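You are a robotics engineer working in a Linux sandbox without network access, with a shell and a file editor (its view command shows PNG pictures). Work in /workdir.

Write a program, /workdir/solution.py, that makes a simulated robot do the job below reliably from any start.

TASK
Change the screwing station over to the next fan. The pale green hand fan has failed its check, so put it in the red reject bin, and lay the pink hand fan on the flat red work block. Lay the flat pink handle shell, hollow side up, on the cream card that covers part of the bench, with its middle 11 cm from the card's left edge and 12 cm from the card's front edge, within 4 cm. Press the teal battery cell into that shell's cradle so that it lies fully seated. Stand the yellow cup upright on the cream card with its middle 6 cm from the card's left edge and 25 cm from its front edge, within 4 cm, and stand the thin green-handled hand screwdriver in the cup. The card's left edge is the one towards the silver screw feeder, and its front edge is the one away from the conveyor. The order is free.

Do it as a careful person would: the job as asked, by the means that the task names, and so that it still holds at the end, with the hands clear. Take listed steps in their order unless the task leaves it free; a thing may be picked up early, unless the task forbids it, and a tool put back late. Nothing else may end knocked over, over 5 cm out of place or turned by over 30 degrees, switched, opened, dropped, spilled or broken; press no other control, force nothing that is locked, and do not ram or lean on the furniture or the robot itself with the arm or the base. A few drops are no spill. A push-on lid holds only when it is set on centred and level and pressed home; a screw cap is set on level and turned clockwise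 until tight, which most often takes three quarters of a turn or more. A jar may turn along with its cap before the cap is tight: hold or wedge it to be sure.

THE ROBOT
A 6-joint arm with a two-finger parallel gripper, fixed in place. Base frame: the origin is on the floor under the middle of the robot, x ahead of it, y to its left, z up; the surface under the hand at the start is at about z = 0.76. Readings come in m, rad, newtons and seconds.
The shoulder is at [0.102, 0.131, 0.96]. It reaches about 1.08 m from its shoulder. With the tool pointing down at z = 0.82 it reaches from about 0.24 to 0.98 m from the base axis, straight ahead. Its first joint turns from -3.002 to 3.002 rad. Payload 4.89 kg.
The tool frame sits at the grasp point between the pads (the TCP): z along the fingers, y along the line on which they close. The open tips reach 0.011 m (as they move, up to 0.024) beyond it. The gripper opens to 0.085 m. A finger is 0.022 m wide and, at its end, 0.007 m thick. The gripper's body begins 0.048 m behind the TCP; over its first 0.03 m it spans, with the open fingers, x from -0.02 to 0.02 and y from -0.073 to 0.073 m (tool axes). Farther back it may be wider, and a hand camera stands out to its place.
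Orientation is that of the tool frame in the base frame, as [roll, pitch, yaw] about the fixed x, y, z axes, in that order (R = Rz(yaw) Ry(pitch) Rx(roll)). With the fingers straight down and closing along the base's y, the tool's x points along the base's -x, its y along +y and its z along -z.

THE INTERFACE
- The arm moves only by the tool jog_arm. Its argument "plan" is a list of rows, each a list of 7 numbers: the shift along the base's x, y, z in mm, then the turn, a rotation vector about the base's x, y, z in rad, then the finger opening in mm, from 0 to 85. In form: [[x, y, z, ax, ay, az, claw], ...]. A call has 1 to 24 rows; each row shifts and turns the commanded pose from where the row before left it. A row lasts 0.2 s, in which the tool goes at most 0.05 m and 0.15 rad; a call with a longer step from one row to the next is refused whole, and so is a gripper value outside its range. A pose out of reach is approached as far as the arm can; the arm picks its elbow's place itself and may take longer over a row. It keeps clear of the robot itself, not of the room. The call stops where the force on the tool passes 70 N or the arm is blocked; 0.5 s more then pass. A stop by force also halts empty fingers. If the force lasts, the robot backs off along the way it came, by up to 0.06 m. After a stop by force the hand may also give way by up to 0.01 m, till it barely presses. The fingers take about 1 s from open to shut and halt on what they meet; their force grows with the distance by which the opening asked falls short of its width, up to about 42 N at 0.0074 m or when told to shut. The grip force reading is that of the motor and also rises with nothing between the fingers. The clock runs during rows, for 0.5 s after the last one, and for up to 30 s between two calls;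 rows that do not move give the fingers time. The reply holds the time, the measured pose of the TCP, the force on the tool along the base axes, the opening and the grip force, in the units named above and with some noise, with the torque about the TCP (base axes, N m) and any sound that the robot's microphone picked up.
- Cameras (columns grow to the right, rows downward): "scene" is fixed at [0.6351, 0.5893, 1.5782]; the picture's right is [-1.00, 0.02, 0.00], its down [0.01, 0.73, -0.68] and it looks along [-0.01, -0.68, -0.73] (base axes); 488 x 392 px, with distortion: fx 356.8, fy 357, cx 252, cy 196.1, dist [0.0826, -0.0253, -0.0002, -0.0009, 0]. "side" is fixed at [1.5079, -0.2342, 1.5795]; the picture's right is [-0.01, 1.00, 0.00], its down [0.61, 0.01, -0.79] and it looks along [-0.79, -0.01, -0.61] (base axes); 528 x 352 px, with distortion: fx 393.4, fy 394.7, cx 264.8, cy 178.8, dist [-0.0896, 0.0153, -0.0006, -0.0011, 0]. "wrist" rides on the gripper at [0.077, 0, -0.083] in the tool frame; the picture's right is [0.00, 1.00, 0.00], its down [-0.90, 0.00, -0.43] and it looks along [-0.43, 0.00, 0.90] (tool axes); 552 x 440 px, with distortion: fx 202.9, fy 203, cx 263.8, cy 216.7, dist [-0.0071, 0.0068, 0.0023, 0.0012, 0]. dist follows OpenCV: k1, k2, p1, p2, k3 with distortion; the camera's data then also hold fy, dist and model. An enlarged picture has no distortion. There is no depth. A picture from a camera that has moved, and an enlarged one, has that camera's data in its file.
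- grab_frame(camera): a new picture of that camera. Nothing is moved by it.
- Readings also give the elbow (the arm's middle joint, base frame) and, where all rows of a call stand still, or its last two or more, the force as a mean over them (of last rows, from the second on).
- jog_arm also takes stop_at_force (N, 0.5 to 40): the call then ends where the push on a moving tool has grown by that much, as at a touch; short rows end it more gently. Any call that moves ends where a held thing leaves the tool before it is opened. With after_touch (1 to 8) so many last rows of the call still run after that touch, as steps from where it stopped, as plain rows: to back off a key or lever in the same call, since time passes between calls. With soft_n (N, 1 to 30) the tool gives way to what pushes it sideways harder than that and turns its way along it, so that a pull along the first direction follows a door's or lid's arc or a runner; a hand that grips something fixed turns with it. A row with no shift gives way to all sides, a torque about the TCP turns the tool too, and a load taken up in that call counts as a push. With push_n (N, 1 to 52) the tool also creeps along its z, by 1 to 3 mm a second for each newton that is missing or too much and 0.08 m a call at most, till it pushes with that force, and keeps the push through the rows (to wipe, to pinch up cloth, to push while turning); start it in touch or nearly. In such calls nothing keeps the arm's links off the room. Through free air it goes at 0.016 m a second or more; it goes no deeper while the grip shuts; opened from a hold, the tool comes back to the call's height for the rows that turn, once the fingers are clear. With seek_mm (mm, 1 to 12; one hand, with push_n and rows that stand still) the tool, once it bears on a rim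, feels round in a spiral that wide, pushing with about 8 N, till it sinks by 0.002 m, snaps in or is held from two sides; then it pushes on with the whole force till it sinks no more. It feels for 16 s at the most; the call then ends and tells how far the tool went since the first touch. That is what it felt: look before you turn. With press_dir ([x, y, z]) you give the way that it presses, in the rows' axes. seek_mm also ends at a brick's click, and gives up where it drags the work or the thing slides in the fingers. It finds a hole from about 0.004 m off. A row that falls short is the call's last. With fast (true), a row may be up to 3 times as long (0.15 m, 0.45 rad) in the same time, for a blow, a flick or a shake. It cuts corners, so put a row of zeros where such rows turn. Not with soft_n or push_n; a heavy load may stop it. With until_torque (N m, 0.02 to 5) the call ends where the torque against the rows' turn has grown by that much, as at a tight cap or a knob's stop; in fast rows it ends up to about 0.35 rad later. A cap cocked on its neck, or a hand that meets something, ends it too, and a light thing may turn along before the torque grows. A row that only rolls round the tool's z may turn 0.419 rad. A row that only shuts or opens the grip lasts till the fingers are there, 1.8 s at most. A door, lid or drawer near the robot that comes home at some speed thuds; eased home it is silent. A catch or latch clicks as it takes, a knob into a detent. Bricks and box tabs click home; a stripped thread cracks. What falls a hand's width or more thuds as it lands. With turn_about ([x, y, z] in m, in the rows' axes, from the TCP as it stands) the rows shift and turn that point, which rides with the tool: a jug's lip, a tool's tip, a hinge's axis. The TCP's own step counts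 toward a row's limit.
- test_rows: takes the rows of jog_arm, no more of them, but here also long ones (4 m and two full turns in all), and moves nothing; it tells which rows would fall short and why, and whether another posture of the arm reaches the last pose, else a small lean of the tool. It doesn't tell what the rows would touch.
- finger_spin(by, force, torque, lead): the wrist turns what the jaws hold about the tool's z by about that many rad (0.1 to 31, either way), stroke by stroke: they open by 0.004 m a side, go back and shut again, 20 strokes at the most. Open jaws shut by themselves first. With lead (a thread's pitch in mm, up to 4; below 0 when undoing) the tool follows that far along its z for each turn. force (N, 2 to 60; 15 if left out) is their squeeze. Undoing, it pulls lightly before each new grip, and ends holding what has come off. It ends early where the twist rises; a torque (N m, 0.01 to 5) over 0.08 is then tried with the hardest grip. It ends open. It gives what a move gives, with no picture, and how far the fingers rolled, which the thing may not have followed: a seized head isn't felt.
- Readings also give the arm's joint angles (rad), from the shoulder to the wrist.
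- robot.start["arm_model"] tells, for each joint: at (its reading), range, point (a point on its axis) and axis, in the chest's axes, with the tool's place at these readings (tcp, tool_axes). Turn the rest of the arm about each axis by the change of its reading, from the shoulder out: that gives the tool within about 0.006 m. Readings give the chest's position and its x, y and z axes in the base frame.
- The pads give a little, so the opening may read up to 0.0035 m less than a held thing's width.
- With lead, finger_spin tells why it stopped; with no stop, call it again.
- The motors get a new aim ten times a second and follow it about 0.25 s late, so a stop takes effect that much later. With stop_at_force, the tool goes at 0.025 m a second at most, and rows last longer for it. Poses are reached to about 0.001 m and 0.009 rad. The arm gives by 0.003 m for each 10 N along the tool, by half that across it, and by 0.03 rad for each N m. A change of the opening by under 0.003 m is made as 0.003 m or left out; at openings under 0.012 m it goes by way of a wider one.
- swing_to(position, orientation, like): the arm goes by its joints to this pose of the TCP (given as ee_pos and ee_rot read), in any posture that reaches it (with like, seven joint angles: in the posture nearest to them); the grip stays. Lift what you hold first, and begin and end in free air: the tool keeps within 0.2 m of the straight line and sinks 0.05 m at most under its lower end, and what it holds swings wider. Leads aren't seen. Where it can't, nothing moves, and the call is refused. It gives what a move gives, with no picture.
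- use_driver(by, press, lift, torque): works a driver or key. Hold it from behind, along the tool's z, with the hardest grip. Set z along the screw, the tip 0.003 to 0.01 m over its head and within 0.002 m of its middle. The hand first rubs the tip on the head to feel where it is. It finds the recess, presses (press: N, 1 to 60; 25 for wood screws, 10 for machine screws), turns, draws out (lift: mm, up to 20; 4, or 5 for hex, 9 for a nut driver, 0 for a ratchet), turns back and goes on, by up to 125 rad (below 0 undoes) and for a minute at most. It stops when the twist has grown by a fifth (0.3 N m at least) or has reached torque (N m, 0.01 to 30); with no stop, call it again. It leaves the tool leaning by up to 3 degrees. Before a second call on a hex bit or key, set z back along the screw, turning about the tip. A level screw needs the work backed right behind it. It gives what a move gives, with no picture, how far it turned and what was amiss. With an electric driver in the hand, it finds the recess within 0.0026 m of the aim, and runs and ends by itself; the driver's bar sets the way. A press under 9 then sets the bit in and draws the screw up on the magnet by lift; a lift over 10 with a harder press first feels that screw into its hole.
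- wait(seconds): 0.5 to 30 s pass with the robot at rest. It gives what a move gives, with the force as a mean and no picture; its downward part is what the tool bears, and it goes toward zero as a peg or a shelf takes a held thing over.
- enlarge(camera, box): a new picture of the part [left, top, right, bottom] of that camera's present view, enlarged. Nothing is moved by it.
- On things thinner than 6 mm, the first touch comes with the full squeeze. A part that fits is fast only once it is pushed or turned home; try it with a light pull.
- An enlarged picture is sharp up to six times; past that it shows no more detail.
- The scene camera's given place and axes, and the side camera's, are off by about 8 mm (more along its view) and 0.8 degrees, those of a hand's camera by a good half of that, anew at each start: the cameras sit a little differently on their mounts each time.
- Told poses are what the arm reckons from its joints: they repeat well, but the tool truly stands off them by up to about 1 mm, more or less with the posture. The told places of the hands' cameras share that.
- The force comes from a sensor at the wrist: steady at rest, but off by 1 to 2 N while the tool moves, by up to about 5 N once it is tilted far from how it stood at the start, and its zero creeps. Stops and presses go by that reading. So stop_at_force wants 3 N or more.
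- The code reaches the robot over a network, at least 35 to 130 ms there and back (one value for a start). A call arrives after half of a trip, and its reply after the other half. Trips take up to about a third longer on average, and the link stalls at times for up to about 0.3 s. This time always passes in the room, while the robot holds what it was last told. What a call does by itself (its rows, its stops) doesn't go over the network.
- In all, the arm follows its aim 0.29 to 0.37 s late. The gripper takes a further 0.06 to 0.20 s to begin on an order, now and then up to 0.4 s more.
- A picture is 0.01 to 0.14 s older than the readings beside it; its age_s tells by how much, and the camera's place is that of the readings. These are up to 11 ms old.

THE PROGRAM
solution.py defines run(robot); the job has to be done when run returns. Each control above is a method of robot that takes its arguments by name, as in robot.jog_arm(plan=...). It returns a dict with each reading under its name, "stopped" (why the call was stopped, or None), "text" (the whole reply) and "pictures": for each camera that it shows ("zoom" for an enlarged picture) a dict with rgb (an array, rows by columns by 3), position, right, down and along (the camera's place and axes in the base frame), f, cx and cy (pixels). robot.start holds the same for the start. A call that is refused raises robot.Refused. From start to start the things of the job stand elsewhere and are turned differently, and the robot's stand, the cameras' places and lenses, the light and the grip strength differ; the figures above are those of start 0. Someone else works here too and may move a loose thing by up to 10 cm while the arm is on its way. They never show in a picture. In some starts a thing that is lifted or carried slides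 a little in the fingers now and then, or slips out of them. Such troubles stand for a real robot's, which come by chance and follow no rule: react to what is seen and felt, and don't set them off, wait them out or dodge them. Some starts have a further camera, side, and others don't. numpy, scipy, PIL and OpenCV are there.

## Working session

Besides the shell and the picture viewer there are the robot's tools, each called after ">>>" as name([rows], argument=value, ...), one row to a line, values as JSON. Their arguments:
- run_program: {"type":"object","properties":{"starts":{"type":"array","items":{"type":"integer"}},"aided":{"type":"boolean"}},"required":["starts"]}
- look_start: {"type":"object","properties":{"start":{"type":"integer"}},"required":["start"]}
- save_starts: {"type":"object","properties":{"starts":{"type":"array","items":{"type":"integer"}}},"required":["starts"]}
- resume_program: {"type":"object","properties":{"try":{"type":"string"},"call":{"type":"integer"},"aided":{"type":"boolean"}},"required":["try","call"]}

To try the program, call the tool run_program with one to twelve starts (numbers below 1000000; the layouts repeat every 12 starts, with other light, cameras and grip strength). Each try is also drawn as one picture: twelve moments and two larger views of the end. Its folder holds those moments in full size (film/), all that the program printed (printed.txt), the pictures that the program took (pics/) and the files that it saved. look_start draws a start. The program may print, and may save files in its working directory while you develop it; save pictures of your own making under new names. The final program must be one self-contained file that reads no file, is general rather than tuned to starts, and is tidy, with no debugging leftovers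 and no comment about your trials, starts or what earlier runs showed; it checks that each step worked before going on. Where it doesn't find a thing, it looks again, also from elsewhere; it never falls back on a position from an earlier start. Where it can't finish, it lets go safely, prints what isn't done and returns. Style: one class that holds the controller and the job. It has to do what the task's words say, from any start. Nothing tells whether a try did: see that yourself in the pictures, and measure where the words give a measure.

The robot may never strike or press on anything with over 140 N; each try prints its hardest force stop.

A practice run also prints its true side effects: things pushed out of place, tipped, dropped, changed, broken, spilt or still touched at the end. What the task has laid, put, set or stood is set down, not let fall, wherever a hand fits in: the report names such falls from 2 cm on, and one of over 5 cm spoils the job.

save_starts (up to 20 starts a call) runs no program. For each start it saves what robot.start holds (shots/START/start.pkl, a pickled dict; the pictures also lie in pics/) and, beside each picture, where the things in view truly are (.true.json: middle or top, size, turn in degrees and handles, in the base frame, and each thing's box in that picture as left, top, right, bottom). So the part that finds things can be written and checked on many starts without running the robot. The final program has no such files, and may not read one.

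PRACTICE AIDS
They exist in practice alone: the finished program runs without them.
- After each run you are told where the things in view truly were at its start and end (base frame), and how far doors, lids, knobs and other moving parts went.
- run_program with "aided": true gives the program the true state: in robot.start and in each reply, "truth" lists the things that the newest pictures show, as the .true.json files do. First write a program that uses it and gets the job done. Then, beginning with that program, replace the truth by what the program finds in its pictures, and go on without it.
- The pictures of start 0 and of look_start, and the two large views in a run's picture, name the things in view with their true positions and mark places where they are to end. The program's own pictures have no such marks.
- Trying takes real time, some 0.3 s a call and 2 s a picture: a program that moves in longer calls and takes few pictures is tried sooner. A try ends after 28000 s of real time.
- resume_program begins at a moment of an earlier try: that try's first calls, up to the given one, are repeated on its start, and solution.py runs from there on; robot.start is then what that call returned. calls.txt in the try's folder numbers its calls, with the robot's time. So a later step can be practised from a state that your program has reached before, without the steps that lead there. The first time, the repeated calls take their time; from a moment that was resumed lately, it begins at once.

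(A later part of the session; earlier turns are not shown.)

```bash
cd /workdir && cat build.sh && wc -l p*.py && cat p5.py
```

```text
#!/bin/sh
cat p1.py p1b.py p2.py p3.py p4.py p5.py p6.py > final.py
cat final.py pdev.py > devsol.py
if [ "$1" = dev ]; then cp devsol.py solution.py; else cp final.py solution.py; fi
  113 p1.py
  129 p1b.py
  107 p2.py
  147 p3.py
   56 p4.py
  159 p5.py
  618 p6.py
   73 pdev.py
 1402 total


# ---------------------------------------------------------------- the arm

SHOULDER = np.array([0.06, 0, 0.96])
STRETCH = 0.803
WRIST = make_body([box([-0.05, 0.16], [-0.06, 0.18], [-0.3, -0.185])])


@lru_cache(maxsize=None)
def hand_body(millimetres):
    return make_body(hand_solids(millimetres / 1000))


def arm_posture(position, along):
    """For a tool at this place, pointing this way: the arm's stretch, and the pose without roll."""
    wrist = position - 0.242 * along - SHOULDER
    pan = np.arctan2(wrist[1], wrist[0]) - np.arcsin(0.134 / max(norm(wrist[:2]), 0.134))
    sideways = np.array([-np.sin(pan), np.cos(pan), 0])
    inward = unit(np.cross(sideways, along))
    return norm(wrist + 0.1 * inward - 0.134 * sideways), frame(position, inward, along)


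def posture_of(tool):
    """The arm's stretch and the hand's roll."""
    stretch, unrolled = arm_posture(tool[:3, 3], tool[:3, 2])
    return stretch, heading(tool[:3, 0] @ unrolled[:3, :3])


def within_reach(tool, pivot=None):
    """The pose, leant outwards about a pivot as far as the arm needs."""
    pivot = tool[:3, 3] if pivot is None else pivot
    lean = about(pivot, 0.5 * unit(np.cross(pivot - SHOULDER, Z)))
    for _ in range(110):
        if posture_of(tool)[0] <= STRETCH:
            break
        tool = lean @ tool
    return tool


def straight_path(start, end, pace):
    """Poses from start to end that ease in and out and never roll the hand through its stop."""
    rolls = posture_of(start)[1], posture_of(end)[1]
    turning = abs(rolls[1] - rolls[0]) + angle_between(start[:3, 2], end[:3, 2])
    count = 2 + int(1.4 * max(norm(end[:3, 3] - start[:3, 3]) / pace, turning / 8))
    path = []
    for share in np.linspace(0, 1, count + 1):
        share -= 0.08 * np.sin(2 * np.pi * share)
        between = start + share * (end - start)
        unrolled = arm_posture(between[:3, 3], unit(between[:3, 2]))[1]
        path.append(unrolled @ turn(np.interp(share, (0, 1), rolls) * Z))
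    return path


def effort(start, end):
    """What it costs to roll from one pose to another and to lean there; endless beyond reach."""
    stretch, roll = posture_of(end)
    if not 0.2 < stretch < STRETCH or abs(roll) > 165:
        return np.inf
    sideways = end[:3, 2] @ unit(np.cross(end[:3, 3] - SHOULDER, Z))
    return (0.01 * abs(roll - posture_of(start)[1]) + 0.004 * abs(roll)
            + 0.03 * angle_between(end[:3, 2], -Z) + 8 * sideways ** 2)


def tightness(room):
    """What it costs to pass this close to something."""
    return np.inf if room < 0 else np.interp(room, (0, 0.005, 0.015, 0.028), (7, 1.5, 0.4, 0))


# ---------------------------------------------------------------- grips and goals

# Points to hold, the ways across with the width there, how far the tips go past the point,
# and how much less than the width the fingers are asked for.
FAN_HANDLE = [(-0.014, 0, 0.02), (-0.032, 0, 0.02)], [(Y, 0.024), (Z, 0.04)]
HOLDS = {
    "green fan": (*FAN_HANDLE, 0.004, 0.012),
    "pink fan": (*FAN_HANDLE, 0.011, 0.012),
    "shell": ([(x, 0, 0.007) for x in (0, -0.03, 0.03)], [(Y, 0.04)], 0.005, 0.006),
    "battery": ([(x, 0, 0.009) for x in (0, -0.006, 0.006)], [(Y, 0.018)], 0.005, 0.01),
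    "screwdriver": ([(x, 0, 0.005) for x in (-0.056, -0.064, -0.048)], [(Y, 0.01)], 0.004, 0.01),
    "cup": ([(0, 0, 0.097)], [(turn(yaw * Z)[:3, 0], 0.073) for yaw in range(0, 180, 20)], 0.022, 0.0055),
}
# How far the heavy end may sink when a fan slides in the fingers.
SAG = {"green fan": 0.045, "pink fan": 0.03}


def grips(name, pose, table):
    """The ways to take hold of a thing from above."""
    points, ways, depth, squeeze = HOLDS[name]
    for (rank, point), (across, width), side, pitch in product(
            enumerate(points), ways, (1, -1), range(-30, 31, 10)):
        across = side * pose[:3, :3] @ across
        if abs(across[2]) < 0.5:
            x = unit(np.cross(Z, across))
            tool = (frame(apply(pose, point), x, np.cross(x, across)) @ turn(pitch * Y)
                    @ shift((depth - tip_length(width)) * Z))
            lift = max(0, table + 0.001 - apply(tool, np.vstack(pads(width)))[:, 2].min())
            tool[2, 3] += lift
            yield SimpleNamespace(name=name, tool=tool, held=inv(tool) @ pose, origin=pose, width=width,
                                  shut=width - squeeze, wide=min(width + 0.014, OPEN),
                                  cost=1.5 * rank + (pitch / 14) ** 2 + 1500 * lift)


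def lowered(name, rotation, pivot, place):
    """The thing, turned like this, with its pivot over a place and its lowest corner at that height."""
    offset = place - apply(rotation, pivot)
    offset[2] = place[2] - apply(rotation, KINDS[name].body.corners)[:, 2].min()
    return shift(offset) @ rotation


def lie_of(pose):
    """The way that a thing lies, without its place and its heading."""
    return turn(-heading(pose[:3, 0]) * Z) @ shift(-pose[:3, 3]) @ pose


def bin_goals(lie):
    """Poses in the bin. Dipping the head keeps the hand above the rim; rolling brings it nearer."""
    for yaw, along, dip, roll in product((0, 180), (0, -0.012, 0.012), (4, 9, 14, 20, 28),
                                         (0, -10, 10, -20, 20)):
        rotation = turn(roll * X) @ turn(yaw * Z) @ turn(dip * Y) @ lie
        place = np.array([0.003 + along, 0.0015 * roll, 0.004])
        yield (40 * abs(along) + (dip / 7) ** 2 + 0.3 * abs(roll),
               lowered("green fan", rotation, KINDS["green fan"].middle, place))


FAN_PIVOT = np.array([0.018, -0.008, 0.02])
CRADLE = np.array([-0.015, 0, 0.002])


def block_goals(lie):
    return [(0, lowered("pink fan", turn(yaw * Z) @ lie, FAN_PIVOT, 0.03 * Z)) for yaw in range(0, 360, 30)]


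def card_goals(lie):
    """Poses at a mark on the card, or a little beside it."""
    return [(200 * norm(offset), shift(offset) @ turn(yaw * Z) @ lie) for yaw, offset in
            product(range(0, 360, 30), 0.015 * np.array([0 * X, X, -X, Y, -Y]))]


def cradle_goals(lie):
    return [(0, shift(CRADLE) @ turn(yaw * Z) @ lie) for yaw in (0, 180)]


def cup_goals(lie):
    """The screwdriver with its tip on the cup's floor and its shaft close to the rim."""
    return [(0, turn(yaw * Z) @ lowered("screwdriver", turn(67 * Y) @ lie, (0.0775, 0, 0.0045),
                                        np.array([0.012, 0, 0.004]))) for yaw in range(0, 360, 20)]


# The order of the job: each thing, what it goes into or onto, and its poses there.
STEPS = {
    "green fan": ("bin", bin_goals),
    "pink fan": ("block", block_goals),
    "shell": ("card", card_goals),
    "battery": ("shell", cradle_goals),
    "cup": ("card", card_goals),
    "screwdriver": ("cup", cup_goals),
}
FROM_LEFT_AND_FRONT = {"shell": (0.11, 0.12), "cup": (0.06, 0.25)}
```

```bash
cd /workdir && cat -n p6.py | sed -n 1,420p
```

```text
     1	
     2	
     3	# ---------------------------------------------------------------- the controller and the job
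     4	
     5	class Changeover:
     6	    """Drives the robot through the job. A step that goes wrong raises RuntimeError and is tried anew."""
     7	
     8	    def __init__(self, robot):
     9	        self.robot = robot
    10	        self.reading = robot.start
    11	        self.opening = OPEN
    12	        self.camera = CAMERA
    13	        self.lens = make_view(robot.start["pictures"]["wrist"])
    14	        self.table = 0.76
    15	        self.card = None
    16	        self.poses, self.scores, self.last_seen = {}, {}, {}
    17	        self.sure = set()
    18	        self.grip = None
    19	        self.pressed = False
    20	
    21	    # ------------------------------------------------------------ moving
    22	
    23	    @property
    24	    def tool(self):
    25	        pose = shift(self.reading["ee_pos"])
    26	        pose[:3, :3] = Rotation.from_euler("xyz", self.reading["ee_rot"]).as_matrix()
    27	        return pose
    28	
    29	    def jog(self, rows, **options):
    30	        """Run rows of shifts and turns; tell whether something stopped them."""
    31	        for first in range(0, len(rows), 24):
    32	            plan = [[*map(float, row), float(1000 * self.opening)] for row in rows[first:first + 24]]
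    33	            self.reading = self.robot.jog_arm(plan=plan, **options)
    34	            if self.grip and self.reading["grip_width"] < (2 * self.grip.shut + self.grip.width) / 3:
    35	                name, self.grip = self.grip.name, None
    36	                self.last_seen[name] = self.tool[:3, 3]
    37	                raise RuntimeError(f"the {name} slipped out of the fingers")
    38	            if self.reading["stopped"]:
    39	                return True
    40	        return False
    41	
    42	    def follow(self, path, **options):
    43	        rows = []
    44	        for before, after in zip([self.tool, *path], path):
    45	            step = 1000 * (after[:3, 3] - before[:3, 3])
    46	            spin = Rotation.from_matrix(after[:3, :3] @ before[:3, :3].T).as_rotvec()
    47	            parts = 1 + int(max(norm(step) / 49, norm(spin) / 0.147))
    48	            rows += [np.r_[step, spin] / parts] * parts
    49	        stopped = self.jog(rows, **options)
    50	        if stopped and not options:
    51	            raise LookupError(f"no free way was found, the arm was {self.reading['stopped']}")
    52	        return stopped
    53	
    54	    def set_fingers(self, opening):
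    55	        self.opening = opening
    56	        self.jog([np.zeros(6)])
    57	
    58	    def lower(self, tool, beyond=0.0):
    59	        """Go down to a pose, slowly at the end, and stop at a touch; tell whether there was one."""
    60	        height = self.tool[2, 3] - tool[2, 3]
    61	        slow = min(0.006, height)
    62	        heights = [*np.linspace(height, slow, 6)[1:],
    63	                   *np.linspace(slow, -beyond, 3 + min(int(1000 * beyond), 16))[1:]]
    64	        return self.follow([within_reach(shift(h * Z) @ tool) for h in heights], stop_at_force=4.5)
    65	
    66	    def room(self, tool, opening, grip=None, ignore=(), sag=0.0):
    67	        """The least gap between the things that stand about and the hand with its load."""
    68	        bodies = [(hand_body(round(1000 * opening)), tool),
    69	                  (WRIST, arm_posture(tool[:3, 3], tool[:3, 2])[1])]
    70	        if grip:
    71	            bodies.append((KINDS[grip.name].body, shift((0.01 - sag) * Z) @ tool @ grip.held))
    72	        return min((clearance(body, pose, KINDS[name].body, self.poses[name])
    73	                    for body, pose in bodies for name in self.poses if name not in ignore), default=1)
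    74	
    75	    def in_free_air(self, tool):
    76	        if not self.grip:
    77	            return self.room(tool, OPEN) > 0.028
    78	        return self.room(tool, self.grip.width, self.grip, sag=SAG.get(self.grip.name, 0)) > 0.028
    79	
    80	    def clear_above(self, tool, least=0.0):
    81	        """The pose, raised until the hand and its load are in free air, above whatever is not yet found."""
    82	        if self.grip:
    83	            lowest = apply(tool @ self.grip.held, KINDS[self.grip.name].body.corners)[:, 2].min()
    84	            unknown = [KINDS[name].body.high[2] for name in KINDS if name not in (*self.poses, self.grip.name)]
    85	            least = max(least, self.table + max(unknown, default=0) + 0.03 - lowest)
    86	        for height in np.arange(least, least + 0.25, 0.01):
    87	            raised = within_reach(shift(height * Z) @ tool)
    88	            if self.in_free_air(raised):
    89	                break
    90	        return raised
    91	
    92	    def rise(self, least=0.04):
    93	        """Go straight up into free air."""
    94	        start = self.tool
    95	        height = self.clear_above(start, least)[2, 3] - start[2, 3]
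    96	        shares = np.linspace(0, 1, 4 + int(height / 0.018))[1:] ** 1.5
    97	        self.follow([within_reach(shift(share * height * Z) @ start) for share in shares])
    98	
    99	    def travel(self, end):
   100	        """Go to a pose over all that is in the way: low with a load, high without."""
   101	        start = self.tool
   102	        path = straight_path(start, end, 0.03 if self.grip else 0.045)
   103	        heights = np.array([self.clear_above(pose)[2, 3] for pose in path])
   104	        if not self.grip and norm((end - start)[:2, 3]) > 0.12:
   105	            heights = np.maximum(heights, self.table + 0.2)
   106	        apart = abs(np.subtract.outer(range(len(path)), range(len(path))))
   107	        heights = (heights - 0.025 * np.maximum(apart - 1, 0)).max(1)
   108	        self.follow([*(within_reach(shift((height - pose[2, 3]) * Z) @ pose)
   109	                       for pose, height in zip(path, heights)), end])
   110	
   111	    def go_over(self, point, height, roll=0.0):
   112	        """Hold the hand over a point of the bench, to look at it."""
   113	        point = np.r_[point[:2], self.table]
   114	        if not self.grip:
   115	            self.opening = OPEN
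   116	        self.travel(within_reach(arm_posture(point + height * Z, -Z)[1] @ turn(roll * Z), point))
   117	
   118	    # ------------------------------------------------------------ looking
   119	
   120	    def picture(self, points=None):
   121	        """A wrist picture, enlarged round some points if these are given, with the hand masked."""
   122	        if points is None:
   123	            picture = self.robot.grab_frame(camera="wrist")["pictures"]["wrist"]
   124	        else:
   125	            pixels = project(posed(self.lens, self.tool @ self.camera), points)
   126	            size = np.array(self.lens.hidden.shape[::-1])
   127	            low = np.clip(pixels.min(0) - 12, 0, size - 92)
   128	            high = np.clip(pixels.max(0) + 12, low + 92, size)
   129	            reply = self.robot.enlarge(camera="wrist", box=[int(edge) for edge in (*low, *high)])
   130	            picture = reply["pictures"]["zoom"]
   131	        view = make_view(picture)
   132	        view.tool = view.pose @ inv(CAMERA)
   133	        view = posed(view, view.tool @ self.camera)
   134	        hand = placed(view.tool, hand_solids(min(self.reading["grip_width"], OPEN))[:-1])
   135	        view.hidden = view.hidden | grow(silhouette(view, hand), 1 + view.f / 200)
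   136	        return in_colours(view, self.card.white) if self.card else view
   137	
   138	    def pixels_of(self, view, name):
   139	        """The pixels that may show a thing, and those in which something may stand before it."""
   140	        kind = KINDS[name]
   141	        base = max(self.poses[name][2, 3], self.table) if name in self.poses else self.table
   142	        level = base + min(kind.middle[2] + 0.004, 0.02)
   143	        solids = placed(view.tool @ self.grip.held, KINDS[self.grip.name].shown) if self.grip else []
   144	        for other, pose in self.poses.items():
   145	            if other not in (name, "block") and (name, other) != ("battery", "shell"):
   146	                alike = KINDS[other].colours[0] == kind.colours[0]
   147	                solids += [solid if alike else np.maximum(solid, [-9, -9, level])
   148	                           for solid in placed(pose, KINDS[other].shown)
   149	                           if alike or solid[:, 2].max() > level]
   150	        hidden = view.hidden | grow(silhouette(view, solids), 2)
   151	        return mask_of(view, kind, hidden, kind.length * view.f / (view.pose[2, 3] - self.table)), hidden
   152	
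   153	    def support(self, name, places):
   154	        """The height of what the thing would rest on at each of these places."""
   155	        if name == "block" or "block" not in self.poses:
   156	            return self.table
   157	        top = KINDS["block"].body.high
   158	        return self.table + top[2] * (abs(apply(inv(self.poses["block"]), places)) < top)[:, :2].all(1)
   159	
   160	    def on_bench(self, name, point):
   161	        """Tell whether a place is in the work area: before the belt and clear of the switch box."""
   162	        depth, side = apply(inv(self.card.frame), point)[:2] / self.card.size
   163	        if name == "feeder":
   164	            return abs(depth) < 0.56 and norm(point[:2]) < 1.3
   165	        rightmost = -0.15 if depth > 0 else -0.5
   166	        return -2 < depth < 0.5 and side * self.card.left > rightmost and norm(point[:2]) < 1.3
   167	
   168	    def stands(self, name):
   169	        return name in self.poses and abs(self.poses[name][2, 0]) > 0.5
   170	
   171	    def note(self, name, pose, score):
   172	        self.poses[name], self.scores[name] = pose, score
   173	        self.last_seen[name] = apply(pose, KINDS[name].middle)
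   174	
   175	    def forget(self, name):
   176	        self.poses.pop(name, None)
   177	        self.sure.discard(name)
   178	
   179	    def update(self, view, name, wanted=False, leeway=0.0):
   180	        """Bring what is known of a thing up to date from a picture; tell whether it shows the thing."""
   181	        kind, known = KINDS[name], self.poses.get(name)
   182	        if name == "screwdriver" and self.stands(name) and not wanted:
   183	            return False
   184	        mask, hidden = self.pixels_of(view, name)
   185	        share = 0 if known is None else share_in_view(view, kind, hidden, known)
   186	        match = likeness(view, kind, mask, hidden, known) if share > 0.3 else 0
   187	        if name in self.sure and not wanted and (match > 0.68 or share < 0.4):
   188	            return match > 0.68
   189	        pose, score = detect(view, kind, mask, hidden, self.table, lambda places: self.support(name, places),
   190	                             lambda point: self.on_bench(name, point), [known] if match else [])
   191	        gone = share > 0.6 and match < 0.25 or share > 0.4 and score > 0.62 and match < score - 0.15
   192	        if score and share_in_view(view, kind, hidden, pose) > 0.6:
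   193	            enough = (0.68 if wanted else 0.62) - leeway
   194	            if name in self.sure and not gone:
   195	                enough = 0.5 if norm(apply(pose, kind.middle) - self.last_seen[name]) < 0.03 else 1
   196	            if score > enough and (known is None or gone or score > self.scores[name] - 0.2 * wanted):
   197	                self.note(name, tip_first(view, pose) if name == "screwdriver" else pose, score)
   198	                return True
   199	        if gone:
   200	            self.forget(name)
   201	        return not gone and match > 0.68
   202	
   203	    def look(self, wanted=None, closely=True, leeway=0.0):
   204	        """Look round, or closely at one thing; tell whether that thing was seen."""
   205	        enlarged = closely and wanted in self.poses
   206	        view = self.picture(apply(self.poses[wanted], KINDS[wanted].around) if enlarged else None)
   207	        seen = [name for name in KINDS if not (self.grip and name == self.grip.name)
   208	                and self.update(view, name, closely and name == wanted, leeway * (name == wanted))]
   209	        return wanted in seen
   210	
   211	    def still_there(self, name):
   212	        """Tell whether the little that shows of a thing past the hand is where it should be."""
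   213	        if name not in self.poses:
   214	            return False
   215	        kind, pose = KINDS[name], self.poses[name]
   216	        view = self.picture(apply(pose, kind.around))
   217	        mask, hidden = self.pixels_of(view, name)
   218	        showing = silhouette(view, placed(pose, kind.shown)) & ~hidden
   219	        return showing.sum() < 1000 or likeness(view, kind, mask, hidden, pose) > 0.55
   220	
   221	    def inspect(self, name, leeway=0.0):
   222	        """Go over the place where a thing is thought to be; tell whether it is there."""
   223	        for _ in range(3):
   224	            if name not in self.poses:
   225	                break
   226	            middle = self.last_seen[name]
   227	            self.go_over(middle, 0.14 + 1.3 * KINDS[name].body.high[2])
   228	            if not self.look(name, leeway=leeway):
   229	                self.forget(name)
   230	                self.look(name, False, leeway)
   231	            elif norm(self.last_seen[name] - middle) < 0.03:
   232	                self.sure.add(name)
   233	                return True
   234	        return False
   235	
   236	    def locate(self, name):
   237	        """Find a thing: where it was, then round there, then all along the bench, then less strictly."""
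   238	        if self.inspect(name):
   239	            return
   240	        near = self.last_seen.get(name, self.tool[:3, 3])
   241	        places = apply(self.card.frame, box([-0.4, -0.1], np.arange(-0.3, 1.3, 0.3), [0]))
   242	        places = [place for place in places if 0.3 < norm((place - SHOULDER)[:2]) < 1.05]
   243	        places.sort(key=lambda place: norm((place - near)[:2]))
   244	        for leeway, place in product((0, 0.14), [near, *places]):
   245	            self.forget(name)
   246	            self.go_over(place, 0.28)
   247	            if self.look(name, False, leeway) and self.inspect(name, leeway):
   248	                return
   249	        self.forget(name)
   250	        raise LookupError(f"the {name} is nowhere to be seen")
   251	
   252	    # ------------------------------------------------------------ getting to know the bench
   253	
   254	    def find_card(self):
   255	        """Look at pale patches from above until one is the whole card; return that picture."""
   256	        views = [make_view(picture) for picture in self.robot.start["pictures"].values()]
   257	        spots = [spot for rank in zip(*(pale_spots(view, self.table) for view in views)) for spot in rank]
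   258	        for spot in [*spots, *(apply(turn(yaw * Z), 0.75 * X) for yaw in (-45, 0, 45))]:
   259	            place = spot - 0.1 * unit(spot * [1, 1, 0])
   260	            for height in (0.34, 0.34, 0.37, 0.4):
   261	                self.go_over(place, height)
   262	                view = self.picture()
   263	                card = measure_card(view, self.table)
   264	                if card is None:
   265	                    break
   266	                if card.whole and norm((card.frame[:3, 3] - place)[:2]) < 0.04:
   267	                    self.card = card
   268	                    return view
   269	                place = card.frame[:3, 3]
   270	        raise LookupError("the card is nowhere to be seen")
   271	
   272	    def calibrate_camera(self):
   273	        """Find how the camera sits on its mount, from the dark finger pads seen against the card."""
   274	        for roll in (0, 60, -60, 120):
   275	            tool = arm_posture(self.card.bare + 0.06 * Z, -Z)[1] @ turn(roll * Z) @ shift(0.04 * X)
   276	            self.travel(within_reach(tool))
   277	            fingers = pads(self.reading["grip_width"])
   278	            view = self.picture(apply(self.tool, box([-0.02, 0.02], [-0.058, 0.058], [-0.026, 0.011])))
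   279	            view, nothing = posed(view, np.eye(4)), np.zeros_like(view.hidden)
   280	            grey = cv2.GaussianBlur(view.rgb.mean(2), (0, 0), 0.7)
   281	            dark = grey < 0.55 * np.percentile(grey, 60)
   282	            edges = mask_edges(dark, nothing)
   283	
   284	            def mount(values):
   285	                return CAMERA @ shift(values[:3]) @ turn(values[3:])
   286	
   287	            values = np.zeros(6)
   288	            for spread in (0.03, 0.03, 0.3):
   289	                values = fit_outline(view, edges, nothing, lambda trial: placed(inv(mount(trial)), fingers),
   290	                                     values, [0.005] * 3 + [spread] * 3, 20)
   291	            shape = silhouette(view, placed(inv(mount(values)), fingers))
   292	            if dark[shape].mean() > 0.85 and dark[grow(shape, 4) & ~grow(shape, 2)].mean() < 0.6:
   293	                self.camera = mount(values)
   294	                return
   295	
   296	    def touch_table(self):
   297	        tool = arm_posture(self.card.bare + tip_length(0) * Z, -Z)[1]
   298	        self.opening = 0.0
   299	        self.travel(shift(0.03 * Z) @ tool)
   300	        self.set_fingers(0.0)
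   301	        if not self.lower(tool, 0.02):
   302	            raise RuntimeError("the bench was not felt")
   303	        self.table = self.tool[2, 3] - tip_length(0)
   304	        self.rise()
   305	
   306	    def survey(self):
   307	        view = self.find_card()
   308	        self.calibrate_camera()
   309	        self.touch_table()
   310	        view = posed(view, view.tool @ self.camera)
   311	        self.card = measure_card(view, self.table)
   312	        for name in KINDS:
   313	            self.update(in_colours(view, self.card.white), name)
   314	        self.forget("feeder")
   315	        self.last_seen["feeder"] = apply(self.card.frame, [*(self.card.size * [0.2, 0.7]), 0])
   316	        for name in KINDS:
   317	            if name not in self.poses or self.scores[name] < 0.75:
   318	                with suppress(LookupError):
   319	                    self.locate(name)
   320	        feeder = self.poses.get("feeder", self.card.frame @ shift(Y))
   321	        self.card.left = np.sign((inv(self.card.frame) @ feeder)[1, 3])
   322	
   323	    def mark(self, name):
   324	        """The frame at the place on the card where this thing belongs."""
   325	        from_left, from_front = FROM_LEFT_AND_FRONT[name]
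   326	        depth, width = self.card.size
   327	        return self.card.frame @ shift([from_front - depth / 2, self.card.left * (width / 2 - from_left), 0])
   328	
   329	    def home(self, name):
   330	        """The frame of what the thing goes into or onto."""
   331	        home = STEPS[name][0]
   332	        if home == "card":
   333	            return self.mark(name)
   334	        if home not in self.poses:
   335	            self.locate(home)
   336	        return self.poses[home]
   337	
   338	    def on_shell(self, name):
   339	        """Tell whether this is the battery, lying somewhere on or in the shell."""
   340	        if name != "battery" or not {name, "shell"} <= self.poses.keys():
   341	            return False
   342	        return (abs(inv(self.poses["shell"]) @ self.poses[name])[:2, 3] < [0.06, 0.024]).all()
   343	
   344	    # ------------------------------------------------------------ picking and putting
   345	
   346	    def way_down(self, tool, grip, loaded, ignore):
   347	        """What it costs, for want of room, to come straight down to a pose."""
   348	        room = 1
   349	        for height in (0, 0.02, 0.05, 0.09):
   350	            raised = within_reach(shift(height * Z) @ tool)
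   351	            room = min(room, self.room(raised, grip.wide, grip if loaded else None, ignore))
   352	            if room < 0:
   353	                break
   354	        return tightness(room)
   355	
   356	    def plan(self, choices, goals):
   357	        """The best of these grips, and the tool's pose when it has the thing at the best of these goals."""
   358	        pairs = [(grip, cost, goal @ inv(grip.held)) for grip in choices for cost, goal in goals]
   359	        pairs = [(grip.cost + cost + effort(grip.tool, tool), grip, tool) for grip, cost, tool in pairs]
   360	        best, least = None, np.inf
   361	        for cost, grip, tool in sorted(pairs, key=lambda pair: pair[0]):
   362	            if cost >= least:
   363	                break
   364	            hollow = {"shell", "cup"} & {STEPS[grip.name][0]}
   365	            cost += self.way_down(tool, grip, True, {grip.name, *hollow})
   366	            if cost < least:
   367	                best, least = (grip, tool), cost
   368	        if best is None:
   369	            raise RuntimeError("there is no clear way to bring it there")
   370	        return best
   371	
   372	    def goals(self, name, origin):
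   373	        home = self.home(name)
   374	        return [(cost, home @ goal) for cost, goal in STEPS[name][1](lie_of(origin))]
   375	
   376	    def choose_grip(self, name):
   377	        pose = self.poses[name]
   378	        choices = list(grips(name, pose, self.table))
   379	        for grip in choices:
   380	            grip.cost += effort(self.tool, grip.tool)
   381	            if grip.cost < np.inf:
   382	                grip.cost += self.way_down(grip.tool, grip, False, {"shell"} if self.on_shell(name) else ())
   383	        return self.plan([grip for grip in choices if grip.cost < np.inf], self.goals(name, pose))[0]
   384	
   385	    def approach(self, name):
   386	        """Bring the fingers to just above a thing, with an eye on it; return the grip to take."""
   387	        grip = self.choose_grip(name)
   388	        for _ in range(5):
   389	            self.travel(self.clear_above(grip.tool, 0.07))
   390	            if not self.look(name):
   391	                self.locate(name)
   392	            before, grip = grip, self.choose_grip(name)
   393	            if norm((grip.origin - before.origin)[:3, 3]) < 0.008:
   394	                self.opening = grip.wide
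   395	                self.travel(self.clear_above(grip.tool, 0.03))
   396	                self.set_fingers(grip.wide)
   397	                if self.still_there(name):
   398	                    return grip
   399	                self.locate(name)
   400	                grip = self.choose_grip(name)
   401	        raise RuntimeError("it is not under the fingers when they come close")
   402	
   403	    def pick(self, name):
   404	        """Take hold of a thing and lift it. For a thin one the tips go right down to the bench."""
   405	        grip = self.approach(name)
   406	        self.lower(grip.tool, 0.003 * (grip.width < 0.012))
   407	        if self.tool[2, 3] > grip.tool[2, 3] + (0.012 if self.on_shell(name) else 0.003):
   408	            raise RuntimeError("the fingers met something on their way down")
   409	        self.set_fingers(grip.shut)
   410	        if abs(self.reading["grip_width"] - grip.width) > 0.004:
   411	            self.set_fingers(grip.wide)
   412	            raise RuntimeError("the fingers did not close on it as they should")
   413	        self.grip = grip
   414	        self.forget(name)
   415	        self.rise(0.03)
   416	
   417	    def check_load(self):
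   418	        """See how the load sits in the fingers, if it is wide enough to show; tell whether it has slid."""
   419	        grip, kind = self.grip, KINDS[self.grip.name]
   420	        if grip.width < 0.02:
```

```bash
cd /workdir && cat -n p6.py | sed -n 420,620p; cat pdev.py; cat ed.py n.sh
```

```text
   420	        if grip.width < 0.02:
   421	            return False
   422	        view = self.picture(apply(self.tool @ grip.held, kind.around))
   423	        hidden = view.hidden | silhouette(view, [apply(view.tool, np.vstack(pads(grip.width)))])
   424	        mask = mask_of(view, kind, view.hidden, kind.length * pixels_per_metre(view, view.tool[:3, 3]))
   425	        edges = mask_edges(mask, hidden)
   426	
   427	        def slid(values):
   428	            return shift([values[0], 0, values[1]]) @ turn(values[2] * Y) @ grip.held
   429	
   430	        def fit(held):
   431	            return likeness(view, kind, mask, hidden, view.tool @ held)
   432	
   433	        if len(edges[0]) < 10:
   434	            return False
   435	        spread = [0.008, 0.2 * kind.body.high[2], 12]
   436	        held = max((slid(fit_outline(view, edges, hidden,
   437	                                     lambda values: placed(view.tool @ slid(values), kind.shown),
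   438	                                     [0, 0, tilt], spread)) for tilt in (0, -20, 20)), key=fit)
   439	        self.dbg = '%.2f %.2f' % (fit(grip.held), fit(held)); self.dbg2 = held
   440	        if fit(held) < max(fit(grip.held) + 0.11, 0.78):
   441	            return False
   442	        grip.held = held
   443	        return True
   444	
   445	    def viewpoint(self, name, tool):
   446	        """A pose close to this one from which the camera sees a thing past the hand and its load."""
   447	        parts = [*hand_solids(self.grip.width)[:-1], *placed(self.grip.held, KINDS[self.grip.name].shown)]
   448	        hidden = grow(self.lens.hidden | silhouette(posed(self.lens, self.camera), parts), 3)
   449	        ahead = unit(np.cross(tool[:3, 1], Z))
   450	
   451	        def merit(pose):
   452	            view = posed(self.lens, pose @ self.camera)
   453	            share = share_in_view(view, KINDS[name], hidden, self.poses[name])
   454	            return max(share, 0.5) - norm((pose - tool)[:3, 3])
   455	
   456	        poses = [shift(step * ahead + up * Z) @ tool
   457	                 for step, up in product(np.arange(-0.12, 0.13, 0.03), (0, 0.03, 0.06))]
   458	        free = [pose for pose in poses if posture_of(pose)[0] < STRETCH and self.in_free_air(pose)]
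   459	        return max([tool, *free], key=merit)
   460	
   461	    def aim(self, goals=None):
   462	        """The tool's pose with the load at the best of its goals."""
   463	        self.grip.tool = self.tool
   464	        return self.plan([self.grip], goals or self.goals(self.grip.name, self.grip.origin))[1]
   465	
   466	    def put(self, goals=None):
   467	        """Carry the load to its place, lower it until it is borne there, and let go."""
   468	        home = STEPS[self.grip.name][0]
   469	        for slack in (0.012, 0.02, 0.028):
   470	            if home in KINDS and not goals:
   471	                self.travel(self.viewpoint(home, self.clear_above(self.aim(), 0.03)))
   472	                if not (self.look(home) or self.still_there(home)):
   473	                    self.locate(home)
   474	            for _ in range(3):
   475	                tool = self.aim(goals)
   476	                self.travel(self.clear_above(tool, 0.025))
   477	                if not self.check_load():
   478	                    break
   479	            if self.lower(tool, 0.014) and self.tool[2, 3] < tool[2, 3] + slack:
   480	                return self.let_go()
   481	            self.rise(0.03)
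   482	            self.check_load()
   483	        raise RuntimeError("it did not come to rest where it should")
   484	
   485	    def let_go(self):
   486	        grip, self.grip = self.grip, None
   487	        self.note(grip.name, self.tool @ grip.held, 0.0)
   488	        self.sure.add(grip.name)
   489	        between_walls = grip.name == "battery"
   490	        self.set_fingers(grip.width + 0.004 if between_walls else grip.wide)
   491	        self.rise()
   492	
   493	    def recover(self):
   494	        """After a mishap: put a load back where it came from, or else straight down, and stand clear."""
   495	        troubles = (RuntimeError, LookupError, self.robot.Refused)
   496	        with suppress(*troubles):
   497	            self.rise()
   498	            if self.grip:
   499	                self.put([(cost, shift(self.grip.origin[:3, 3]) @ goal)
   500	                          for cost, goal in card_goals(lie_of(self.grip.origin))])
   501	        with suppress(*troubles):
   502	            if self.grip:
   503	                self.lower(shift((self.table - self.tool[2, 3]) * Z) @ self.tool)
   504	                self.let_go()
   505	
   506	    # ------------------------------------------------------------ the steps
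   507	
   508	    def press_battery(self):
   509	        """Push the cell home with the shut finger tips, and feel whether it lies as low as it should."""
   510	        pose = self.poses["battery"]
   511	        top = np.r_[pose[:2, 3], self.table + CRADLE[2] + 0.018 + tip_length(0)]
   512	        tool = min((frame(top, side * pose[:3, 0], -Z) for side in (1, -1)),
   513	                   key=lambda option: effort(self.tool, option) + tightness(self.room(option, 0, None, ("battery", "shell"))))
   514	        self.opening = 0.0
   515	        self.travel(self.clear_above(tool, 0.02))
   516	        self.set_fingers(0.0)
   517	        if self.lower(tool, 0.004) and self.tool[2, 3] < top[2] + 0.008:
   518	            self.jog([np.zeros(6)] * 10, push_n=28)
   519	            self.pressed = abs(self.tool[2, 3] - top[2]) < 0.0018
   520	        self.rise()
   521	
   522	    def find_at_cup(self, roll):
   523	        """Look from two sides for the screwdriver in the cup or across its rim; tell whether it is there.
   524	
   525	        The camera is rolled to the far side, so that the green belt is not behind the green handle.
   526	        """
   527	        cup, kind = self.home("screwdriver")[:3, 3], KINDS["screwdriver"]
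   528	        space = rounded(Z, [(0.1, 0.08), (0.16, 0.08)], [cup])
   529	        heights = cup[2] + np.arange(0, 0.17, 0.001)
   530	        sights, rays = [], []
   531	        for side in (-0.07, 0.07):
   532	            self.go_over(cup + side * unit(np.cross(cup - SHOULDER, Z)), 0.27, roll)
   533	            view = self.picture(space)
   534	            handle = small_parts(view.masks["green"], 0.0012 * pixels_per_metre(view, cup + 0.12 * Z) ** 2)
   535	            handle = largest_part(handle & silhouette(view, [space]) & ~view.hidden)
   536	            if not handle.any():
   537	                return False
   538	            sights.append((view, handle))
   539	            middle = [ndimage.center_of_mass(handle)[::-1]]
   540	            rays.append(np.vstack([on_plane(view, middle, height) for height in heights]))
   541	        middle = np.mean(rays, axis=0)[norm(rays[0] - rays[1], axis=1).argmin()]
   542	        low = middle[2] < cup[2] + 0.085
   543	        if low and norm((middle - cup)[:2]) > 0.03:
   544	            return False
   545	
   546	        def fit(pose):
   547	            return np.mean([likeness(view, kind, handle, view.hidden, pose) for view, handle in sights])
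   548	
   549	        pose = max((shift(middle) @ turn(yaw * Z) @ turn(pitch * Y) @ shift(-kind.middle)
   550	                    for yaw, pitch in product(range(0, 360, 4), (-60,) if low else (0, 60))), key=fit)
   551	        self.dbg = '%.2f %s' % (fit(pose), (middle - cup).round(3))
   552	        if fit(pose) < 0.5:
   553	            return False
   554	        self.note("screwdriver", tip_first(view, pose), 0.0)
   555	        self.sure.add("screwdriver")
   556	        return True
   557	
   558	    def is_done(self, name):
   559	        """Look whether a thing is where it belongs."""
   560	        home = self.home(name)
   561	        if name == "screwdriver" and norm((self.last_seen.get(name, 0) - home[:3, 3])[:2]) < 0.15:
   562	            roll = np.copysign(135, posture_of(self.tool)[1])
   563	            if self.find_at_cup(roll) or self.find_at_cup(-roll):
   564	                return self.stands(name)
   565	            self.forget(name)
   566	        self.locate(name)
   567	        if self.on_shell(name):
   568	            self.look("shell")
   569	        pose = inv(self.poses.get(STEPS[name][0], home)) @ self.poses[name]
   570	        if name == "green fan":
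   571	            return (abs(apply(pose, KINDS[name].middle)) < [0.1, 0.06, 0.08]).all()
   572	        if name == "pink fan":
   573	            return norm(apply(pose, FAN_PIVOT)[:2]) < 0.03
   574	        if name == "battery":
   575	            lies = (abs(pose[:2, 3] - CRADLE[:2]) < [0.009, 0.003]).all() and abs(pose[1, 0]) < 0.08
   576	            if lies and not self.pressed:
   577	                self.press_battery()
   578	                return self.pressed and self.is_done(name)
   579	            self.pressed = lies
   580	            return lies
   581	        return name != "screwdriver" and norm(pose[:2, 3]) < 0.025
   582	
   583	    def see_to(self, name):
   584	        """Bring a thing to its place unless it is there; return what is amiss and whether it was moved."""
   585	        trouble, moved = None, False
   586	        for attempts_left in range(4, -1, -1):
   587	            try:
   588	                if self.is_done(name):
   589	                    return None, moved
   590	                if attempts_left:
   591	                    trouble = "it does not stay where it was put"
   592	                    self.pick(name)
   593	                    moved = True
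   594	                    self.put()
   595	            except (RuntimeError, LookupError, self.robot.Refused) as error:
   596	                trouble = str(error)
   597	                self.recover()
   598	                if isinstance(error, LookupError):
   599	                    break
   600	        return trouble, moved
   601	
   602	    def run(self):
   603	        try:
   604	            self.survey()
   605	        except (RuntimeError, LookupError, self.robot.Refused) as error:
   606	            print(f"Nothing is done: {error}.")
   607	            return self.recover()
   608	        for _ in range(3):
   609	            results = {name: self.see_to(name) for name in STEPS}
   610	            if not any(moved for _, moved in results.values()):
   611	                break
   612	        for name, (trouble, _) in results.items():
   613	            if trouble:
   614	                print(f"Not done: the {name} is not in its place ({STEPS[name][0]}): {trouble}.")
   615	
   616	
   617	def run(robot):
   618	    Changeover(robot).run()


# ================= DEV ONLY
import pickle, time, traceback, copy
CAP=330
NAMES={'finished hand fan':'green fan','screwless hand fan':'pink fan','handle shell':'shell','battery cell':'battery','screw cup':'cup','small screwdriver':'screwdriver','reject bin':'bin','red work block':'block','electric screwdriver':'electric driver','screw feeder':'feeder'}
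class Capped(Exception): pass
class Proxy:
    def __init__(s,r): s.r=r; s.start=r.start; s.Refused=r.Refused; s.log=[('start',{},s.pack(r.start))]; s.t=0; s.lines=[]; s.T={}; s.snap={}; s.job=None; s.H=None; s.louds=0
    def pack(s,o):
        o=dict(o)
        if o.get('pictures'): o['pictures']={k:{**p,'rgb':cv2.imencode('.jpg',np.ascontiguousarray(p['rgb'],np.uint8)[...,::-1],[cv2.IMWRITE_JPEG_QUALITY,98,cv2.IMWRITE_JPEG_SAMPLING_FACTOR,cv2.IMWRITE_JPEG_SAMPLING_FACTOR_444])[1]} for k,p in o['pictures'].items()}
        return o
    def note(s,*a,loud=False):
        t='%3d %6.1f '%(len(s.log)-1,s.t)+' '.join(str(x) for x in a); s.lines.append(t)
        if loud:
            s.louds+=1
            if s.louds<5: print(t[:110])
    def __getattr__(s,k):
        def f(**a):
            if len(s.log)>CAP: raise Capped()
            o=getattr(s.r,k)(**a); s.log.append((k,a,s.pack(o))); s.t=o.get('time_s',s.t); g=s.job and s.job.grip
            if k=='jog_arm': s.note('   jog',len(a['plan']),{q:v for q,v in a.items() if q!='plan'} or '',o['ee_pos'],'F',o['wrist_force'],'g',round(a['plan'][-1][6],1),o['grip_width'],o['grip_force'],(o['stopped'] or '')[:50],'REACH' if any('out of reach' in q for q in o) else '')
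            if o.get('heard'): s.note('HEARD',o['heard'])
            for t in o.get('truth') or []:
                if t['name'] in NAMES and 'centre' in t and (t['centre'][1]>-.7 or t['name']!='finished hand fan'):
                    n=NAMES[t['name']]; d=norm(np.subtract(s.T.get(n,t['centre']),t['centre']))
                    if g and g.name==n and 'ee_pos' in o:
                        h=(np.subtract(t['centre'],o['ee_pos'])@Rotation.from_euler('xyz',o['ee_rot']).as_matrix()*1000).round(1)
                        s.note('   held',n,t['centre'],t['yaw'],t.get('tilt'),h,'SLID %s'%(h-s.H[1]).round(1) if s.H and s.H[0] is g and norm(h-s.H[1])>2 else ''); s.H=(g,h)
                    elif n not in s.T or d>.0015: s.note('   truth',n,t['centre'],t['yaw'],t.get('tilt'),'MOVED %.0f'%(1000*d) if d>.008 else '')
                    s.T[n]=t['centre']
            return o
        return f
def ps(p): return '(%.4f %.4f %.4f y%.1f p%.0f t%.0f)'%(*p[:3,3],heading(p[:3,0]),np.degrees(np.arcsin(np.clip(-p[2,0],-1,1))),angle_between(p[:3,2],Z))
class Dev(Changeover):
    def picture(s,points=None):
        v=super().picture(points)
        s.robot.snap[len(s.robot.log)-1]=copy.deepcopy({**{k:q for k,q in vars(s).items() if k not in('robot','lens','reading')},'what':'pic','reading':{k:q for k,q in s.reading.items() if k!='pictures'}})
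        return v
    def update(s,view,name,wanted=False,leeway=0.0):
        old=s.poses.get(name); r=super().update(view,name,wanted,leeway); new=s.poses.get(name)
        if new is not old or wanted: s.robot.note('  see' if not wanted else '  SEE',name,r,'LOST' if new is None else ps(new)+' %.2f'%s.scores[name]+(' kept' if new is old else '' if old is None else ' d%.1f'%(1000*norm((new-old)[:3,3]))))
        return r
    def check_load(s):
        h=s.grip.held; s.dbg=''; r=super().check_load(); d=s.grip.held@inv(h)
        s.robot.note('  load',s.grip.name,r,(1000*d[:3,3]).round(1),round(np.degrees(np.arctan2(d[0,2],d[0,0])),1),s.dbg)
        return r
    def plan(s,c,g):
        t=time.process_time(); r=super().plan(c,g); s.robot.note('  plan',r[0].name,'grip',ps(r[0].tool),'%.1f'%r[0].cost,'put',ps(r[1]),'thing',ps(r[1]@r[0].held),'%.1fs'%(time.process_time()-t)); return r
    def calibrate_camera(s):
        super().calibrate_camera(); d=inv(CAMERA)@s.camera; s.robot.note('camera',(d[:3,3]*1000).round(1),(Rotation.from_matrix(d[:3,:3]).as_rotvec()*1000).round(1))
    def survey(s): super().survey(); s.robot.note('table',round(s.table,4),'marks',ps(s.mark('shell')),ps(s.mark('cup')),s.card.size)
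    def is_done(s,n):
        r=super().is_done(n); s.robot.note('is_done',n,r); return r
    def still_there(s,n):
        r=super().still_there(n); s.robot.note('  still',n,r); return r
    def find_at_cup(s,roll):
        s.dbg=''; r=super().find_at_cup(roll); s.robot.note('find_at_cup',r,s.dbg); return r
    def recover(s):
        s.robot.note('TROUBLE',traceback.format_exc().strip().split('\n')[-1].split(': ',1)[-1],loud=True); return super().recover()
for _n in('pick','put','let_go','locate','press_battery'):
    def _w(s,*a,_n=_n):
        s.robot.note(_n,*[x for x in a if isinstance(x,str)]); return getattr(Changeover,_n)(s,*a)
    setattr(Dev,_n,_w)
def run(robot,save=True):
    p=Proxy(robot)
    try: p.job=Dev(p); p.job.run()
    except Capped: print('CAPPED')
    except Exception: p.note('CRASH',traceback.format_exc()); print(traceback.format_exc()[-400:])
    p.note('end cpu %.0f'%time.process_time())
    if save: pickle.dump(p.log,open('log.pkl','wb')); pickle.dump(p.snap,open('snap.pkl','wb')); open('notes.txt','w').write('\n'.join(p.lines)+'\n')
    return p
def sub(f,*pairs):
    s=open(f).read()
    for a,b in zip(pairs[::2],pairs[1::2]):
        assert s.count(a)==1,(f,s.count(a),a[:60]); s=s.replace(a,b)
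    open(f,'w').write(s)
def redef(f,name,text):
    "replace a whole def (function or method)"
    import re
    s=open(f).read(); m=re.search(r'^( *)def %s\('%name,s,re.M); ind=m.group(1)
    e=re.compile(r'\n+(?= {0,%d}[^\s)\]])'%len(ind)).search(s,m.end())
    s=s[:m.start()]+text.strip('\n')+(s[e.start():] if e else '\n'); open(f,'w').write(s)
#!/bin/sh
# n.sh run.start from to [exclude-regex]
awk -v a=$2 -v b=$3 '$1>=a && $1<=b' runs/$(echo $1 | sed 's/\./_start/')/notes.txt | grep -vE "${4:-  see |plan}" | sed -E 's/ +/ /g; s/stopped in row ([0-9]+).*/STOP\1/; s/.stop_at_force.: //' | cut -c1-170
```

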